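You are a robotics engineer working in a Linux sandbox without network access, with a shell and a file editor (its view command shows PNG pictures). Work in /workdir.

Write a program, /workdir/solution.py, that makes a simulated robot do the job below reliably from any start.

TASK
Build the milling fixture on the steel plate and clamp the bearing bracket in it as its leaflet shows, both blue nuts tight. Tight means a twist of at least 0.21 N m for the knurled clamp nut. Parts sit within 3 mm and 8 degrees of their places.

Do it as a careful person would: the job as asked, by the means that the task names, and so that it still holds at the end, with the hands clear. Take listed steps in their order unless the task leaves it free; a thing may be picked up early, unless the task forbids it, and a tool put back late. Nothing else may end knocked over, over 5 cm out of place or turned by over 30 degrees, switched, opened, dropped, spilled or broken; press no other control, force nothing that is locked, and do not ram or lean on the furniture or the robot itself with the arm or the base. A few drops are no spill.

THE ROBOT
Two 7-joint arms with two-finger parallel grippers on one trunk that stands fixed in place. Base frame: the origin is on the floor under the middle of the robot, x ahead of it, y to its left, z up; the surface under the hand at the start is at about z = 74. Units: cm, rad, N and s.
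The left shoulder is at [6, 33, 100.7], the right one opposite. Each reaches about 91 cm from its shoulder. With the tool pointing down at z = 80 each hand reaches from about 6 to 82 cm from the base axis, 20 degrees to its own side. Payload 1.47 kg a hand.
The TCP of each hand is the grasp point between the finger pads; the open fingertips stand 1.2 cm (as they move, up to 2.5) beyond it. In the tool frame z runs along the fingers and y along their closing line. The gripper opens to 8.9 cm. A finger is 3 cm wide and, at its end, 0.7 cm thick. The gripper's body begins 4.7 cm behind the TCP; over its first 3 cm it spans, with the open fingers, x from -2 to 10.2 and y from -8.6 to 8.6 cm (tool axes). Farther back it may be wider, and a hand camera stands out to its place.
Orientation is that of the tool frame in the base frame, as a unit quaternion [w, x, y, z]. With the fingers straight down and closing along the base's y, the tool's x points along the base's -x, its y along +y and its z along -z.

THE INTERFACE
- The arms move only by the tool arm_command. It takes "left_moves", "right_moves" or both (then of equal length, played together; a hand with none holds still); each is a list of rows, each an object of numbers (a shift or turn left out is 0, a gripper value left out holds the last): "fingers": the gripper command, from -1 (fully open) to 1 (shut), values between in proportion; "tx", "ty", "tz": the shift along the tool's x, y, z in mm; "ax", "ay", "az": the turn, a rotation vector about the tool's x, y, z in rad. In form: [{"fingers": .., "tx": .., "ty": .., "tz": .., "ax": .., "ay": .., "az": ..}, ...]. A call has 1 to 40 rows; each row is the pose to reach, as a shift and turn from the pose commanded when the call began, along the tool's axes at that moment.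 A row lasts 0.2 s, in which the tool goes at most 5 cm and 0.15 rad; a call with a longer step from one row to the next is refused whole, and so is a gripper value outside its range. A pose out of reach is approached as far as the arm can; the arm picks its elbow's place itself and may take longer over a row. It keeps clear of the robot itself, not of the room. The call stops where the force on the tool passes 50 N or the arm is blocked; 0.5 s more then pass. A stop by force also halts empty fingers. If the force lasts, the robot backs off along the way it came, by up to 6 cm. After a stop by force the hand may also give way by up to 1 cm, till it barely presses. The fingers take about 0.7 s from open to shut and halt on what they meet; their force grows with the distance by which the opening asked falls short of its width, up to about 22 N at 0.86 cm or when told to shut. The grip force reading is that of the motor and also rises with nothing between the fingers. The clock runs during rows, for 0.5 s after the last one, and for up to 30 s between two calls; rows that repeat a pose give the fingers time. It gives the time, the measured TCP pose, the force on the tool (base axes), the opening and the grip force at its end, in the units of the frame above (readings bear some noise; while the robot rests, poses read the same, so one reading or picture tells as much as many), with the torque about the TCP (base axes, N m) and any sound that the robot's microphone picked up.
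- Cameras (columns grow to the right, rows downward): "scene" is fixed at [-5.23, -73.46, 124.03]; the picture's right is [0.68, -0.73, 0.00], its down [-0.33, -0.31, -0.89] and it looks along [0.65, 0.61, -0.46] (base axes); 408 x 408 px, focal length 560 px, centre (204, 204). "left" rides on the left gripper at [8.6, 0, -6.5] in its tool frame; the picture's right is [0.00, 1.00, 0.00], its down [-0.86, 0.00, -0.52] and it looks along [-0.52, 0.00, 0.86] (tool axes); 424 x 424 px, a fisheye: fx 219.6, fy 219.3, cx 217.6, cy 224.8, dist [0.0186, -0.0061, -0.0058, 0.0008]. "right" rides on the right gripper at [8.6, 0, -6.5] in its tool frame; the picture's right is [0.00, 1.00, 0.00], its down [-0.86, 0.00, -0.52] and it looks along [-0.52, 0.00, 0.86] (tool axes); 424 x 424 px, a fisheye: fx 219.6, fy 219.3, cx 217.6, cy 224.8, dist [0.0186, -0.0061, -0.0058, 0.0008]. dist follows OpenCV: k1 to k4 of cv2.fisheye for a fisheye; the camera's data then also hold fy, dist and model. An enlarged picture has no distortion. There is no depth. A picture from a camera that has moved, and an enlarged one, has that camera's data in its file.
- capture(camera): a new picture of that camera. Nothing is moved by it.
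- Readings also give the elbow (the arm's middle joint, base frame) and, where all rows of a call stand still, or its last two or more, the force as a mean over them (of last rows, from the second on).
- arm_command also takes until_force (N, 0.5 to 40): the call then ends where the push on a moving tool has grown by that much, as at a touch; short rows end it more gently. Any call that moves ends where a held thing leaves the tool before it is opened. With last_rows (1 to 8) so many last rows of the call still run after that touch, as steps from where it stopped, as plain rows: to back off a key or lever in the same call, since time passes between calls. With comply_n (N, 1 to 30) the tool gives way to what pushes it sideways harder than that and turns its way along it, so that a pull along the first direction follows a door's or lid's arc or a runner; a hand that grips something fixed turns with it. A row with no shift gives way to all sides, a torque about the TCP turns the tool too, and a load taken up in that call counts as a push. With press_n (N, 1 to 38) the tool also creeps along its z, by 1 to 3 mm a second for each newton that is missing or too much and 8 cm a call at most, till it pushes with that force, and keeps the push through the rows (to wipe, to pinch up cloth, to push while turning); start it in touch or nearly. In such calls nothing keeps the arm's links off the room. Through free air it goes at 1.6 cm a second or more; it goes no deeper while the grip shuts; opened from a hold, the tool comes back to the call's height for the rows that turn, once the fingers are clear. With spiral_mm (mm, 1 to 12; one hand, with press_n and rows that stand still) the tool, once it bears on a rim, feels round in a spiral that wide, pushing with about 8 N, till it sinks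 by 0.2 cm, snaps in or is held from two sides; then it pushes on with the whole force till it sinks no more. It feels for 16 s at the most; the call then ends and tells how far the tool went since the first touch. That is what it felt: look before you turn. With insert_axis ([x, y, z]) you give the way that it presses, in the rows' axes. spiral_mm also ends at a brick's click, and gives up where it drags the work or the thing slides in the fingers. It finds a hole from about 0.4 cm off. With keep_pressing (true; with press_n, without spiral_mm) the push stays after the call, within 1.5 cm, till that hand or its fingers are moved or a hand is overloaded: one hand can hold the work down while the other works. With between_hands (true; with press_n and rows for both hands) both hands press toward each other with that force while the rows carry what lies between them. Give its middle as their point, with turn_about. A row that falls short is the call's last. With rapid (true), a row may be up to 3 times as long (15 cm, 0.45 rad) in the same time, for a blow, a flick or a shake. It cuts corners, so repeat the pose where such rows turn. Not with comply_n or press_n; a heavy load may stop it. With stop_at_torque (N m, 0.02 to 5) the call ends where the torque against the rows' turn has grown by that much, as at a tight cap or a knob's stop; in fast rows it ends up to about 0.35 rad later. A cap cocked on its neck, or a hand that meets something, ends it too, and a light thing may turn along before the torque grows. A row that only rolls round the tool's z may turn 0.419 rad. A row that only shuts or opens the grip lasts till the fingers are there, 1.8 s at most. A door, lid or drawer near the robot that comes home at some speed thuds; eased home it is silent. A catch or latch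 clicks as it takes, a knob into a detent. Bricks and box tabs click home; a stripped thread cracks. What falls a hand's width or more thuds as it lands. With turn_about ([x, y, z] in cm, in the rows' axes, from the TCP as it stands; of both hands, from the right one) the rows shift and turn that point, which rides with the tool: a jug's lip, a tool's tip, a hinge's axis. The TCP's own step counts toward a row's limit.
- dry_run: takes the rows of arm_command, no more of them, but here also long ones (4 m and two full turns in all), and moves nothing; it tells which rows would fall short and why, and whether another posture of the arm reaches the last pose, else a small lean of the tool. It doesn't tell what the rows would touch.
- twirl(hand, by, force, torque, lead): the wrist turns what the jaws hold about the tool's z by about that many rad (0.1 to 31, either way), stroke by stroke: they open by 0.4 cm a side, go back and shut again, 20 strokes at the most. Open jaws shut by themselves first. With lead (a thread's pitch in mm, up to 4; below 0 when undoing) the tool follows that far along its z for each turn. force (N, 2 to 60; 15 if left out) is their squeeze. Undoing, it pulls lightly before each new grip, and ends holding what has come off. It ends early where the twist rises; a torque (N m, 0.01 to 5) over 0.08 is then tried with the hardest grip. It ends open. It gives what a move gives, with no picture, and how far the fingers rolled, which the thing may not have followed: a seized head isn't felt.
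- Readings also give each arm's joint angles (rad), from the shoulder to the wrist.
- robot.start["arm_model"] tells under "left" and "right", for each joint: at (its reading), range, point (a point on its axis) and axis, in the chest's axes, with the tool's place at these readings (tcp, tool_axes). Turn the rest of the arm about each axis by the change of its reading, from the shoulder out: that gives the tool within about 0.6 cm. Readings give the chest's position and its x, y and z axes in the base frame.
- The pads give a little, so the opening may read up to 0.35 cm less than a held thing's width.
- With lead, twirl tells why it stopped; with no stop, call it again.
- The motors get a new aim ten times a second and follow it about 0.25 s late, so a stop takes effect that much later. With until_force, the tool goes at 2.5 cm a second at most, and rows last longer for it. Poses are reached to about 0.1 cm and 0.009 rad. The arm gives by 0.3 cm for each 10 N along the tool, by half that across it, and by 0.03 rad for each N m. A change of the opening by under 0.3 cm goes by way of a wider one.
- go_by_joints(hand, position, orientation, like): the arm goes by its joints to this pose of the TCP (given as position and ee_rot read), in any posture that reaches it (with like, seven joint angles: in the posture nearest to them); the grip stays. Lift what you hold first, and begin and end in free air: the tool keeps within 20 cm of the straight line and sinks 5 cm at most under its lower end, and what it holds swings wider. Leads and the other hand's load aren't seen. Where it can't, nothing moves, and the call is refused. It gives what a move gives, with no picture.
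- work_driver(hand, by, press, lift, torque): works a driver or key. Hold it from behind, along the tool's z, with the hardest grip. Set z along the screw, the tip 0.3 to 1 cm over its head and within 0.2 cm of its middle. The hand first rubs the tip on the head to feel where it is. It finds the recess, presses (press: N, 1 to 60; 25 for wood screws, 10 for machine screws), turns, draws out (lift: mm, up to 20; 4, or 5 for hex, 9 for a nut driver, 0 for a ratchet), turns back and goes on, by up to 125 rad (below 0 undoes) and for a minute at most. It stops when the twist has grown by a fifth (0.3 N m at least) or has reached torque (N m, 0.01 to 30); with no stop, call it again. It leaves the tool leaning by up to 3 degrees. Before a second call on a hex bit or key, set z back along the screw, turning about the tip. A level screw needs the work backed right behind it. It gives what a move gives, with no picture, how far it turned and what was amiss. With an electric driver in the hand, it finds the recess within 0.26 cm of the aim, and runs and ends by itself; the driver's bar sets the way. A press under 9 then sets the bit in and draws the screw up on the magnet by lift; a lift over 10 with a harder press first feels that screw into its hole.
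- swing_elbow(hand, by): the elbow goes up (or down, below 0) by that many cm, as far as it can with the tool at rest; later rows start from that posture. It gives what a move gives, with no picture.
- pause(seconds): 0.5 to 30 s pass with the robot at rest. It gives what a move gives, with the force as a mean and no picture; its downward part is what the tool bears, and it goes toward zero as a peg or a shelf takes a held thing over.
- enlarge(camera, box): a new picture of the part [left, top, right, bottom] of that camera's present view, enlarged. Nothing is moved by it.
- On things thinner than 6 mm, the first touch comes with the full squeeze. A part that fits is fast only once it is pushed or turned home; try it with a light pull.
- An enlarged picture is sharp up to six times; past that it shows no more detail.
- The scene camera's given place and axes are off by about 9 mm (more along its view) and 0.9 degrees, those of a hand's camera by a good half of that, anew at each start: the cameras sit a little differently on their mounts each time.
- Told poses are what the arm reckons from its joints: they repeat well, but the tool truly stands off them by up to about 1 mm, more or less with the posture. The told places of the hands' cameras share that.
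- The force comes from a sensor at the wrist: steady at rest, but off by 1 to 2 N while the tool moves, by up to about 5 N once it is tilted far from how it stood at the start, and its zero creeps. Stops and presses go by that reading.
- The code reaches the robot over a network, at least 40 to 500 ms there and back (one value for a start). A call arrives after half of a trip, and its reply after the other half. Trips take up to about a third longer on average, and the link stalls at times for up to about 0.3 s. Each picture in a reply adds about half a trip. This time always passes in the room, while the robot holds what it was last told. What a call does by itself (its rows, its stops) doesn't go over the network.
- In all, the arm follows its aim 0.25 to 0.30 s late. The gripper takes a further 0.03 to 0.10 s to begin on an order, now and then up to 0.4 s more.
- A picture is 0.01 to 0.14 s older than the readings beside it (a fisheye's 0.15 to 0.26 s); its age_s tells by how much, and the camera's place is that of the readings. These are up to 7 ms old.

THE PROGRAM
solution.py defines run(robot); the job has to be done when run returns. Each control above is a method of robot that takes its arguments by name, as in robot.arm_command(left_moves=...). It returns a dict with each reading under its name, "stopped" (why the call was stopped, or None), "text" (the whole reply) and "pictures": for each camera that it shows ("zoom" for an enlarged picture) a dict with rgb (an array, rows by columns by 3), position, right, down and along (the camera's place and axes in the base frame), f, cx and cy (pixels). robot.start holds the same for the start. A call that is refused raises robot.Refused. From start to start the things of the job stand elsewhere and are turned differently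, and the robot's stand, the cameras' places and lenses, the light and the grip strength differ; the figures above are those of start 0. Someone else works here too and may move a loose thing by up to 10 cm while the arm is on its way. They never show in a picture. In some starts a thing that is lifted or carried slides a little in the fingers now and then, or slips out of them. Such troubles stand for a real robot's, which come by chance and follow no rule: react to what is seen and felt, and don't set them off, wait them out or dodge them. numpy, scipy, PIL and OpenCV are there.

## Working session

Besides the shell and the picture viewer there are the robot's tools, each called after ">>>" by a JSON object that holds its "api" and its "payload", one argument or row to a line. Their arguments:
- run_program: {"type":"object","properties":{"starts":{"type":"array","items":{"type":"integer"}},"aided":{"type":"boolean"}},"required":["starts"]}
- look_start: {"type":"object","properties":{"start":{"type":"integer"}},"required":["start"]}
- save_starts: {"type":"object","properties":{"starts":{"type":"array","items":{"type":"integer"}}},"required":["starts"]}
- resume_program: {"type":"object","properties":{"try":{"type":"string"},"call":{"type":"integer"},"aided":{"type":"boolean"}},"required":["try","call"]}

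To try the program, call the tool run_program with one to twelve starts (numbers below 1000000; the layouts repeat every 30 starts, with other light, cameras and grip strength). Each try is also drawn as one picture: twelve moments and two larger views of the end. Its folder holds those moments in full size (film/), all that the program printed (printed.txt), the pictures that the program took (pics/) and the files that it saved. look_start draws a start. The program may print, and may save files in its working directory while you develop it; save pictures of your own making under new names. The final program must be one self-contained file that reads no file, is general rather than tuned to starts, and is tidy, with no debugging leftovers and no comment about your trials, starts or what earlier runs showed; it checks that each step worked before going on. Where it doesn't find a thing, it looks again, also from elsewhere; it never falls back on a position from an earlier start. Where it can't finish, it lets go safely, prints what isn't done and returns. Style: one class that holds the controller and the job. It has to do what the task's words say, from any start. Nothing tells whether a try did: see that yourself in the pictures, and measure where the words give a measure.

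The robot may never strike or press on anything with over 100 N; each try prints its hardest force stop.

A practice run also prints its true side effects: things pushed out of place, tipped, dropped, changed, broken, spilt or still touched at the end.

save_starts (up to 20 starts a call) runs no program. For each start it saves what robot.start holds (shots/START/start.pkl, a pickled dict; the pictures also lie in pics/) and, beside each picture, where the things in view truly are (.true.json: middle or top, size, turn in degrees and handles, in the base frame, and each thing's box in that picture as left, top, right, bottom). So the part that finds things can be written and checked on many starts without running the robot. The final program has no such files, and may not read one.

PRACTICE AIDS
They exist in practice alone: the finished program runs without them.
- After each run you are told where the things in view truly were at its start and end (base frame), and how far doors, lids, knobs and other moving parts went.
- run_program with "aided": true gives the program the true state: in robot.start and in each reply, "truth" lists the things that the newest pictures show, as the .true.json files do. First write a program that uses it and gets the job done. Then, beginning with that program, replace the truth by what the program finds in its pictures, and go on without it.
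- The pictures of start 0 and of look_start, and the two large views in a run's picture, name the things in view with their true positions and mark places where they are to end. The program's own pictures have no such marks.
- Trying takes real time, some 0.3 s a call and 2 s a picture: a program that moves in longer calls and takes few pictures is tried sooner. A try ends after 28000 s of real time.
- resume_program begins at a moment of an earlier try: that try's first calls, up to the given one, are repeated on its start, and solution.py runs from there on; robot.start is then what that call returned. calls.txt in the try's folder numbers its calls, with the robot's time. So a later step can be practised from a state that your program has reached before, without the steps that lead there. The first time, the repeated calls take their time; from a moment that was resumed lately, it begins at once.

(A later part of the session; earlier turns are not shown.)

```bash
cd /workdir; grep -h "shows#.*shows_in_place pad" runs/017_start194/log.txt runs/016_start156/log.txt | cut -c1-130; for d in runs/017_*; do echo "== $d"; grep '!!' $d/log.txt | cut -c1-220 | sed 's/tool \[.*RAISED/RAISED/'; echo "spirals $(grep -c feel_in $d/log.txt) inserts $(grep -c '\] aim' $d/log.txt) dry $(grep -c dry: $d/log.txt) | $(grep "final_stroke" $d/log.txt | sed 's/.*=> //; s/cpu.*//' | tr '\n' ' ')"; grep ODD $d/log.txt | grep -v "first touch" | sed 's/.*ODD//' | cut -c1-150 | sort | uniq -c | sort -rn | head -5; done
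```

```text
[ 345 c176]    shows#19 shows_in_place pad [63.57  0.94 76.91] T0 0.72 /0.84  err [-0.13 -0.06  0.01] trueT0
[ 379 c193]    shows#25 shows_in_place pad [60.21  0.89 76.93] T0 0.81 /0.93  err [-0.09 -0.11  0.03] trueT0
[ 467 c238]    shows#37 shows_in_place pad [61.84 -6.97 76.93] T0 0.72 /0.84  err [-0.16  0.03  0.03] trueT0
[ 311 c179]    shows#19 shows_in_place pad [73.81 10.99 76.88] T0 0.77 /0.89  err [ 0.11 -0.01 -0.02] trueT0
[ 340 c196]    shows#25 shows_in_place pad [70.44 11.03 76.9 ] T0 0.80 /0.92  err [0.14 0.03 0.  ] trueT0
[ 421 c240]    shows#37 shows_in_place pad [72.05  3.01 76.91] T0 0.81 /0.93  err [0.05 0.01 0.01] trueT0
== runs/017_start181
spirals 1 inserts 18 dry 0 | 0.03   0.42   0.45   0.38   
== runs/017_start183
[ 576 c284] !! carry [61.78 -3.57 77.75] T0 2.0 0.0 RAISED the heel post slipped out of the fingers
spirals 1 inserts 17 dry 0 | 0.57   0.04   0.48   0.45   
== runs/017_start184
spirals 0 inserts 16 dry 0 | 0.32   0.4   0.33   
== runs/017_start185
spirals 0 inserts 14 dry 0 | 0.05   0.32   0.33   0.37   
== runs/017_start187
[ 567 c302] !! carry [65.14 -6.84 77.75] T0 2.0 0.0 RAISED the locating pin slipped out of the fingers
spirals 1 inserts 17 dry 0 | 0.05   0.32   0.47   0.35   
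== runs/017_start188
spirals 0 inserts 16 dry 0 | 0.06   0.03   0.05   0.37   0.37   0.31   
== runs/017_start189
[ 499 c288] !! carry [67.04 -2.48 77.75] T0 2.0 0.0 RAISED the arm cannot bring the heel post there
[ 499 c293] !! carry [54.04 -1.1  76.95] T0 1.5 RAISED the arm cannot bring the heel post there
spirals 0 inserts 18 dry 11 | 0.04   0.4   0.04   0.24   0.34   0.4   
== runs/017_start191
[ 349 c188] !! pick pad[52.04 25.05 76.16] T0 left cost 1.1 w1.8 RAISED the rest pad is not as it was
spirals 1 inserts 18 dry 0 | 0.32   0.39   0.44   
== runs/017_start192
[ 449 c244] !! carry [60.12 -1.74 77.75] T0 2.0 0.0 RAISED the locating pin slipped out of the fingers
[ 551 c299] !! pick post[69.29 31.88 76.16] T0 left cost 0.6 w2.0 RAISED the heel post slipped out of the fingers
spirals 1 inserts 15 dry 0 | 0.41   0.04   0.03   0.49   0.45   
== runs/017_start194
spirals 1 inserts 17 dry 1 | 0.35   0.03   0.05   0.48   0.4   
== runs/017_start196
spirals 1 inserts 15 dry 0 | 0.34   0.35   0.32   
== runs/017_start197
[ 337 c192] !! pick pad[70.99 13.39 76.15] T0 left cost 0.8 w1.8 RAISED the rest pad is not as it was
[ 400 c221] !! advance pad [4.  0.  0.1] T0 RAISED no rest pad was found that a hand can take
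[ 516 c270] !! advance pad [4.  0.  0.1] T0 RAISED no rest pad was found that a hand can take
[1019 c541] !! carry [62.13  4.36 81.82] T0 1.8 1.55 RAISED the clamp nut slipped out of the fingers
spirals 1 inserts 19 dry 2 | 0.04   0.04   0.35   0.03   0.41   0.55   
      1  {'left hand out of reach, approached as far as the arm can': 'row 13 (row 13: the arm is stretched; short by 0.1 cm and 0.052 rad)'}
```

```bash
cd /workdir && ls dev dev/src runs | head -100 && wc dev/src/*.py
```

```text
dev:
base.py
build.sh
cal.pkl
collect.py
data.py
leaf.png
lib.py
m.png
m2.png
m30.png
m48.png
m_bracket.png
m_nut.png
m_pad.png
m_pin.png
m_post.png
m_strap.png
m_washer.png
mont.py
mosaic.py
res_nut.pkl
res_pad.pkl
res_pin.pkl
res_post.pkl
src
src_v1
src_v2
src_v3
src_v4
src_v5
st.py
sum_cases.py
t_c3.py
t_cal.py
t_cal2.py
t_cases.py
t_col.py
t_det.py
t_dim.py
t_fail.py
t_hold.py
t_id.py
t_mos.py
t_ov.py
t_par.py
t_plan.py
t_plan2.py
t_rack.py
t_rec.py
t_recal.py
t_shape.py
t_states.py
t_tiles.py
t_z.py
tiles.py
truth.py
v0.py

dev/src:
a_geometry.py
b_vision.py
c_robot.py
x_prep.py
z_debug.py

runs:
003_start8
004_start8
005_start8
006_start11
006_start17
006_start5
006_start8
007_start30
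007_start36
007_start37
007_start38
007_start40
007_start43
007_start48
007_start51
007_start53
007_start55
007_start56
007_start57
008_start32
008_start44
008_start60
009_start42
009_start44
009_start47
010_start42
011_start42
012_start32
012_start42
012_start47
012_start54
013_start100
013_start103
  333  2167 16165 dev/src/a_geometry.py
  381  2673 20900 dev/src/b_vision.py
  857  5114 46743 dev/src/c_robot.py
    8    44   379 dev/src/x_prep.py
  111   994  8026 dev/src/z_debug.py
 1690 10992 92213 total
```

```bash
cd /workdir && cat dev/build.sh && cat dev/src/a_geometry.py
```

```text
#!/bin/bash
# build.sh clean | build.sh debug [tail.py|-] [state.z]
cd /workdir/dev/src
if [ "$1" = clean ]; then cat a_*.py b_*.py c_*.py > /workdir/solution.py; else
  cat a_*.py b_*.py c_*.py z_debug.py > /workdir/solution.py
  if [ -n "$2" ] && [ "$2" != - ]; then cat $2 >> /workdir/solution.py; fi
  if [ -n "$3" ]; then echo "_STATE = '$(base64 -w0 /workdir/$3)'" >> /workdir/solution.py; fi
fi
python3 -c "import ast;ast.parse(open('/workdir/solution.py').read())" && wc -l /workdir/solution.py
"""Builds the milling fixture on the steel plate and clamps the bearing bracket in it.

The hand cameras are calibrated on the plate, and every part is found by fitting a model of its edges to pictures.
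Grasps are chosen against a height map of the bench; a part that cannot go straight to its place is set down and
taken again. Lengths are in cm. A pose is a 4 x 4 matrix; a course is a tool pose as (x, y, z, heading, pitch, roll).
The plate's frame has its origin in the middle of the plate's top, x to the right and y away from the robot.
"""
from contextlib import suppress
from itertools import product
from types import SimpleNamespace as Record

import cv2
import numpy as np
from scipy.spatial.transform import Rotation

cv2.setNumThreads(1)


# ---------------------------------------------------------------- geometry

UP = np.array([0.0, 0.0, 1.0])
TOOL_DOWN = np.diag([1.0, -1.0, -1.0])


def turn(x=0.0, y=0.0, z=0.0):
    return cv2.Rodrigues(np.array([x, y, z], float))[0]


def frame(origin=(0, 0, 0), axes=np.eye(3)):
    pose = np.eye(4)
    pose[:3, :3], pose[:3, 3] = axes, origin
    return pose


def apply(pose, points):
    return np.asarray(points, float) @ pose[:3, :3].T + pose[:3, 3]


def invert(pose):
    return frame(-pose[:3, 3] @ pose[:3, :3], pose[:3, :3].T)


def nudge(step):
    return frame(step[:3], turn(*step[3:]))


def raised(pose, height):
    return frame(height * UP) @ pose


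def apart(a, b):
    return np.linalg.norm(a[:3, 3] - b[:3, 3])


def slant(pose):
    return np.arccos(np.clip(pose[2, 2], -1, 1))


def tool_pose(course):
    return frame(course[:3], turn(z=course[3]) @ turn(y=-course[4]) @ turn(x=course[5]) @ TOOL_DOWN)


def course_of(tool, near_heading):
    heading, pitch, roll = Rotation.from_matrix(tool[:3, :3] @ TOOL_DOWN).as_euler("ZYX")
    heading += 2 * np.pi * round((near_heading - heading) / (2 * np.pi))
    return np.r_[tool[:3, 3], heading, -pitch, roll]


def subdivide(courses, shift, angle):
    """The courses after the first, with enough between them that no step is longer than shift or angle."""
    steps = []
    for a, b in zip(courses, courses[1:]):
        heading, pitch, roll = np.abs(b - a)[3:]
        count = np.ceil(max(np.linalg.norm((b - a)[:3]) / shift, np.hypot(heading + roll, pitch) / angle, 1))
        steps += list(np.linspace(a, b, int(count) + 1)[1:])
    return steps


def lattice(*axes):
    return np.array(list(product(*axes)), float)


def spaced(low, high, spacing):
    return np.linspace(low, high, int(np.ceil((high - low) / spacing - 1e-6)) + 1)


def box_skin(xs, ys, zs, spacing):
    points = lattice(*(spaced(*sorted(limits), spacing) for limits in (xs, ys, zs)))
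    return points[((points == points.min(0)) | (points == points.max(0))).any(1)]


def leanings(degrees, count):
    """Axes tilted by each of the angles, toward up to count sides."""
    return [turn(z=side) @ turn(y=tilt) for tilt in np.radians(degrees)
            for side in np.linspace(0, 2 * np.pi, max(1, round(count * np.sin(tilt))), endpoint=False)]


# ---------------------------------------------------------------- shapes
# A shape has edges (points with their tangents), convex pieces and a test for what lies inside it.
# A turned shape also has flanks: its profile, from which the outline for any eye is worked out.

def ring(centre, radius, spacing):
    angle = np.linspace(0, 2 * np.pi, max(8, int(2 * np.pi * radius / spacing)), endpoint=False)
    cos, sin, zero = np.cos(angle), np.sin(angle), np.zeros_like(angle)
    return np.c_[centre + radius * np.c_[cos, sin, zero], -sin, cos, zero]


def line(start, end, spacing):
    way = np.subtract(end, start)
    length = np.linalg.norm(way)
    count = max(1, round(length / spacing))
    share = (np.arange(count)[:, None] + 0.5) / count
    return np.c_[start + share * way, np.tile(way / length, (count, 1))]


def turned(profile, bore=0.0, spacing=0.12):
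    """A shape from (radius, height) pairs listed upward."""
    radii, heights = np.array(profile, float).T
    rings = [ring((0, 0, z), r, spacing) for r, z in profile]
    bores = [ring((0, 0, z), bore, spacing) for z in heights[[0, -1]] if bore]
    flanks = [line((r0, 0, z0), (r1, 0, z1), spacing)
              for (r0, z0), (r1, z1) in zip(profile, profile[1:]) if z1 - z0 > 0.2]

    def inside(points):
        radius = np.hypot(points[..., 0], points[..., 1])
        return (radius >= bore) & (radius < np.interp(points[..., 2], heights, radii, 0, 0))

    return Record(edges=np.vstack(rings + bores), flanks=np.vstack(flanks), inside=inside,
                  pieces=[np.vstack(pair)[:, :3] for pair in zip(rings, rings[1:])])


def blocks(prisms, holes, spacing=0.2):
    """A shape from prisms (anticlockwise x, z corners; half width) and rims of holes (x, y, z, radius)."""
    edges = [ring(hole[:3], hole[3], 0.6 * spacing) for hole in holes]
    walls = []
    for corners, half in prisms:
        planes = [(0, 1, 0, half), (0, -1, 0, half)]
        for (x0, z0), (x1, z1) in zip(corners, corners[1:] + corners[:1]):
            edges += [line((x0, y, z0), (x1, y, z1), spacing) for y in (-half, half)]
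            edges.append(line((x0, -half, z0), (x0, half, z0), spacing))
            planes.append((z0 - z1, 0, x1 - x0, x0 * z1 - x1 * z0))
        walls.append(np.array(planes))

    def inside(points):
        flat = points.reshape(-1, 3).T
        return np.any([(planes[:, :3] @ flat > -planes[:, 3:]).all(0) for planes in walls], 0).reshape(points.shape[:-1])

    return Record(edges=np.vstack(edges), flanks=None, inside=inside,
                  pieces=[np.array([(x, y, z) for x, z in corners for y in (-half, half)]) for corners, half in prisms])


def pillars(places, radius, *heights):
    return [np.vstack([ring((x, y, z), radius, 0.1)[:, :3] for z in heights]) for x, y in places]


def rectangle(half, bottom, top):
    return [(-half, bottom), (half, bottom), (half, top), (-half, top)]


def edges_facing(shape, eye):
    """The edges and outlines of a shape that show from an eye in the shape's own frame."""
    edges = shape.edges
    if shape.flanks is not None:
        r, z, dr, dz = shape.flanks[:, [0, 2, 3, 5]].T
        cos = (r + (eye[2] - z) * dr / dz) / max(np.hypot(*eye[:2]), 1e-6)
        r, z, dr, dz, cos = (a[np.abs(cos) < 1] for a in (r + 0.003, z, dr, dz, cos))
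        for side in (-1, 1):
            angle = np.arctan2(eye[1], eye[0]) + side * np.arccos(cos)
            x, y = np.cos(angle), np.sin(angle)
            edges = np.vstack([edges, np.c_[r * x, r * y, z, dr * x, dr * y, dz]])
    rays = eye - edges[:, :3]
    rays /= np.linalg.norm(rays, axis=1, keepdims=True)
    steps = 0.05 + 4.5 * np.linspace(0, 1, 16) ** 2
    return edges[~shape.inside(edges[:, None, :3] + rays[:, None] * steps[:, None]).any(1)]


# ---------------------------------------------------------------- the robot

SHOULDERS = {"right": np.array([6, -33, 100.7]), "left": np.array([6, 33, 100.7])}
PARKED = {"right": np.array([45, -56, 100, -0.53, 0, 0]), "left": np.array([45, 56, 100, 0.53, 0, 0])}
ELBOW_UP = [-0.53, 0.1, 0, 1.9, 0, 1.3, 0]
FULL_OPENING, FINGER_PLAY = 8.88, 1.05
WRIST_LENGTH, WRIST_OFFSET, ARM_LENGTH = 24.7, 7.6, 64.4
CAMERA = frame((8.6, 0, -6.5), turn(y=-0.545) @ turn(z=np.pi / 2))


def fingertip(width):
    """How far the fingertips stand beyond the TCP at this opening."""
    return np.sqrt(5.5 ** 2 - (width / 2 - 0.9) ** 2) - 3.0


def finger_boxes(width):
    tip, face = fingertip(width), width / 2
    return [box for side in (-1, 1) for box in (
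        ((-1.5, 1.5), (side * face, side * (face + 0.7)), (tip - 4.0, tip)),
        ((-0.8, 0.8), (side * (face + 0.7), side * (face + 1.25)), (tip - 4.5, tip - 0.9)))]


def hand_points(width):
    """Points on the fingers, and sparser ones on the rest of the hand, in the tool's frame."""
    tip = fingertip(width)
    fingers = np.vstack([box_skin(*box, 0.55) for box in finger_boxes(width)])
    fingers[(np.abs(fingers[:, 0]) == 1.5) & (fingers[:, 2] == tip)] *= [0.92, 1, 1 - 0.12 / tip]
    span = min(8.6, 5.2 + width / 2)
    body = np.vstack([box_skin((-1.3, 1.3), (-span, span), (tip - 7.1, tip - 4.5), 1.35),
                      box_skin((-3.3, 3.3), (-4.9, 4.9), (-12, -4.7), 2.5),
                      box_skin((-5.6, -2.5), (-1.8, 1.8), (-13, -7.3), 1.9),
                      box_skin((4.5, 9.6), (-2, 2), (-8, -5.6), 2.1),
                      lattice([11.4], (-2, 0, 2), (-8.6, -10.5)),
                      lattice((-4, 0, 4), (-4, 0, 4), (-16, -22, -28))])
    return fingers, body


def arm_strain(hand, tools, swing_limit=2.6, slack=0.0):
    """A cost for each tool pose that grows toward the limits of the arm, and is infinite beyond them."""
    pointing = tools[:, :3, 2]
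    wrist = tools[:, :3, 3] - WRIST_LENGTH * pointing - SHOULDERS[hand]
    along = (wrist * pointing).sum(1)
    across = np.linalg.norm(wrist - along[:, None] * pointing, axis=1)
    stretch = np.hypot(across - WRIST_OFFSET, along)
    swing = np.arccos(np.clip((wrist * tools[:, :3, 0]).sum(1) / across, -1, 1))
    tilt = np.arccos(np.clip(-pointing[:, 2], -1, 1))
    possible = (stretch < ARM_LENGTH + slack) & (wrist[:, 0] > 12) & (across > 15) & (swing <= swing_limit) & (tilt < 1.2 + slack)
    return np.where(possible, 1.2 * tilt ** 2 + 0.05 * swing ** 3 + 0.8 * np.exp(stretch - ARM_LENGTH), np.inf)


# ---------------------------------------------------------------- the kit

PLATE_TOP = 76.8
TABLE, BOARD, RACK = -2.8, -2.0, -0.4
TABLE_FRONT, TABLE_SIDE = -24.1, 44
STUDS, STUD_TOP, NUT_HEIGHT = [(-7.4, 0), (7.4, 0)], 5.1, 5.02
PAD_HOLES = [(-4, 1.7), (-4, -1.7), (4, 0)]
PIN_HOLES = [(1.2, 1.8), (-1.2, -1.8)]
POST_HOLES = [(-10.6, 0), (10.6, 0)]
PLATE_HOLES = PAD_HOLES + PIN_HOLES + POST_HOLES + list(product((-10.6, -4, 4, 10.6), (-5, 5)))
WASHER_PEGS = [(18, -7), (23.5, -7)]
PLATE = blocks([(rectangle(12.75, BOARD, 0), 6.76)], [(x, y, 0, 0.555) for x, y in PLATE_HOLES], 0.35)
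PLATE.edges = PLATE.edges[PLATE.edges[:, 2] > -1e-6]
BOARD_BLOCK = lattice((-33.8, 33.8), (-19.8, 9.8), (TABLE, BOARD))
RACK_BLOCK = lattice((-31.5, -17.5), (-11.5, 4.5), (BOARD, RACK))
RACK_HOLES = list(product((-29.4, -24.4, -19.4), (2.4, -3.6, -9.6)))
LABEL_BLOCK = lattice((-5.2, 5.2), (-7, -5.3), (BOARD, 0))
LETTERING = lattice((-6.6, 6.6), (-19.4, -17.4), [BOARD])
NEXT_BENCH = lattice((-66, -47), (-25, 45), (TABLE, 3))
PEGS = pillars(WASHER_PEGS, 0.7, BOARD, -1.2)
UPRIGHTS = PEGS + pillars(STUDS, 0.4, 0, STUD_TOP) + pillars(STUDS, 0.75, 0, 0.7)
HOLES = pillars(PLATE_HOLES, 0.7, 0) + pillars(RACK_HOLES, 0.7, RACK)
ACROSS, ALONG, END_TO_END = (0, 0, 0), (0, 0, np.pi / 2), (np.pi / 2, 0, 0)


def list_grasps(shape, faces):
    """Tool poses in a part's frame that hold it by one of its pairs of faces (width, facing, x range, z range)."""
    grasps = []
    for width, facing, xs, zs in faces:
        contact = lattice(spaced(*xs, 0.1), [0], spaced(*zs, 0.1))
        middle = contact.mean(0)
        share = 0.1 if shape.flanks is not None else 0.006
        hand = np.vstack(hand_points(width + 0.2))
        pitches = [0] if facing == END_TO_END else np.radians(np.arange(-180, 180, 10))
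        for pitch, aside, depth in product(pitches, (0, -0.6, 0.6, -1.1, 1.1), (0.15, 0.35, 0.55, 0.8, 1.1)):
            axes = turn(y=-pitch) @ TOOL_DOWN
            tool = frame(middle - axes @ [aside, 0, fingertip(width) - depth], axes)
            x, _, z = apply(invert(tool), contact).T
            cover = np.clip(np.minimum(1.5 - np.abs(x), fingertip(width) - z) / 0.5, 0, 1).sum() * share
            tool = frame(axes=turn(*facing)) @ tool
            if cover > 0.4 * min(zs[1] - zs[0], 1.2) and not shape.inside(apply(tool, hand)).any():
                grasps.append((tool, width, 0.6 / min(cover, 1.4) + 0.35 * abs(aside) + (width > 7)))
    return Record(**dict(zip(("tools", "widths", "costs"), map(np.array, zip(*grasps)))))


def spins(count):
    return np.array([frame(axes=turn(z=2 * np.pi * i / count)) for i in range(count)])


def kind_of_part(name, shape, colour, area, faces, places, entry, turns, alike=None, gap=0.0, stroke=0.0):
    """area: what it covers from above; places: (x, y, z, heading) on the plate; entry: how far above its place it
    first meets its mate; turns: the attitudes in which it may be found; alike: the turns of it that serve as well,
    unless it is round; gap: how far above its place it is let go; stroke: how far the hand has to turn it there."""
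    points = np.vstack(shape.pieces)
    return Record(name=name, shape=shape, colour=colour, area=area, grasps=list_grasps(shape, faces), entry=entry,
                  places=[frame(place[:3], turn(z=place[3])) for place in places], turns=turns, gap=gap, stroke=stroke,
                  round=alike is None, alike=spins(24) if alike is None else np.array(alike), points=points,
                  skin=shape.edges[::len(shape.edges) // 90, :3], radius=np.linalg.norm(points, axis=1).max())


def make_kit():
    """The kinds of part, in the order of the leaflet."""
    def peg(length, profile):
        return turned([(r, z - length / 2) for r, z in [(0.35, 0), (0.5, 0.15), (0.5, 1.2)] + profile])

    def at(holes, height):
        return [(x, y, height, 0) for x, y in holes]

    def round_faces(length, *belts):
        return [(width, ACROSS, (0, 0), zs) for width, zs in belts] + [(length, END_TO_END, (0, 0), (-0.25, 0.25))]

    def rolled(headings, rolls):
        leans = [turn(x=roll) for roll in (0, 0.35, -0.35, np.pi, *rolls)] + [turn(y=0.3), turn(y=-0.3)]
        return [turn(z=heading) @ lean for heading in np.radians(headings) for lean in leans]

    tumbled = leanings((0, 75, 90, 105, 180), 24)
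    pad = peg(2.6, [(0.9, 1.2), (0.9, 2.5), (0.8, 2.6)])
    pin = peg(4.3, [(0.75, 1.2), (0.75, 2.4), (0.49, 2.4), (0.49, 3.82), (0.28, 4.3)])
    post = peg(4.3, [(1.0, 1.2), (1.0, 3.52), (0.4, 3.52), (0.4, 3.98), (0.27, 4.3)])
    bracket = blocks([(rectangle(5.2, -1.7, -0.78), 2.8), (rectangle(2.79, -0.78, 1.7), 0.96)],
                     [(x, y, -0.78, 0.56) for x, y in PIN_HOLES] + [(x, 0, 1.7, 0.48) for x in (-1.6, 0, 1.6)])
    strap = blocks([([(-3.95, -0.6), (3.95, -0.6), (3.95, -0.1), (2.28, 0.6), (-3.95, 0.6)], 1.2)],
                   lattice((-2.88, 0.35), [0], (-0.6, 0.6), [0.49]))
    washer = turned([(1.08, -0.3), (1.08, 0.3)], 0.49, 0.08)
    nut = turned([(1.0, -0.9), (1.0, -0.41), (1.44, -0.28), (1.44, 0.76), (1.36, 0.9)], 0.41)
    quarter = np.pi / 2
    return [
        kind_of_part("rest pad", pad, "gold", 2.5, round_faces(2.6, (1.8, (-0.1, 1.2)), (1.0, (-1.15, -0.15))),
                     at(PAD_HOLES, 0.1), 1.2, tumbled),
        kind_of_part("locating pin", pin, "steel", 1.0,
                     round_faces(4.3, (1.5, (-0.95, 0.25)), (1.0, (0.3, 1.6)), (1.0, (-2.0, -1.0))),
                     at(PIN_HOLES, 0.95), 1.2, tumbled),
        kind_of_part("heel post", post, "red", 3.0, round_faces(4.3, (2.0, (-0.95, 1.35)), (1.0, (-2.0, -1.0))),
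                     at(POST_HOLES, 0.95), 1.2, tumbled),
        kind_of_part("bearing bracket", bracket, "steel", 50,
                     [(1.92, ACROSS, (-2.7, 2.7), (-0.3, 1.7)), (5.58, ALONG, (-0.9, 0.9), (-0.3, 1.7))],
                     [(0, 0, 3.1, 0)], 1.7, rolled(range(0, 180, 6), (2.2, -2.2)), alike=spins(2)),
        kind_of_part("clamping strap", strap, "black", 17,
                     [(width, (0, 0, heading + back), xs, (-0.6, 0.6)) for back in (0, np.pi)
                      for width, heading, xs in ((2.4, 0, (-2.0, 2.0)), (7.9, quarter, (-1.2, 1.2)))],
                     [(-7.75, 0, 2.92, 0), (7.75, 0, 2.92, np.pi)], 2.8, rolled(range(0, 360, 8), (quarter, -quarter)),
                     alike=[frame(axes=turn(x=roll)) for roll in (0, 0.06, -0.06, 0.12, -0.12)]),
        kind_of_part("thick washer", washer, "steel", 3.0, [(2.15, ACROSS, (0, 0), (-0.3, 0.3))], at(STUDS, 3.82), 1.6,
                     leanings((0, 25, 55, 90), 16), gap=0.5),
        kind_of_part("clamp nut", nut, "blue", 5.0, round_faces(1.8, (2.9, (-0.3, 0.8))), at(STUDS, NUT_HEIGHT), 1.0,
                     leanings((0, 28, 60, 90, 120, 180), 16), stroke=1.55)]
```

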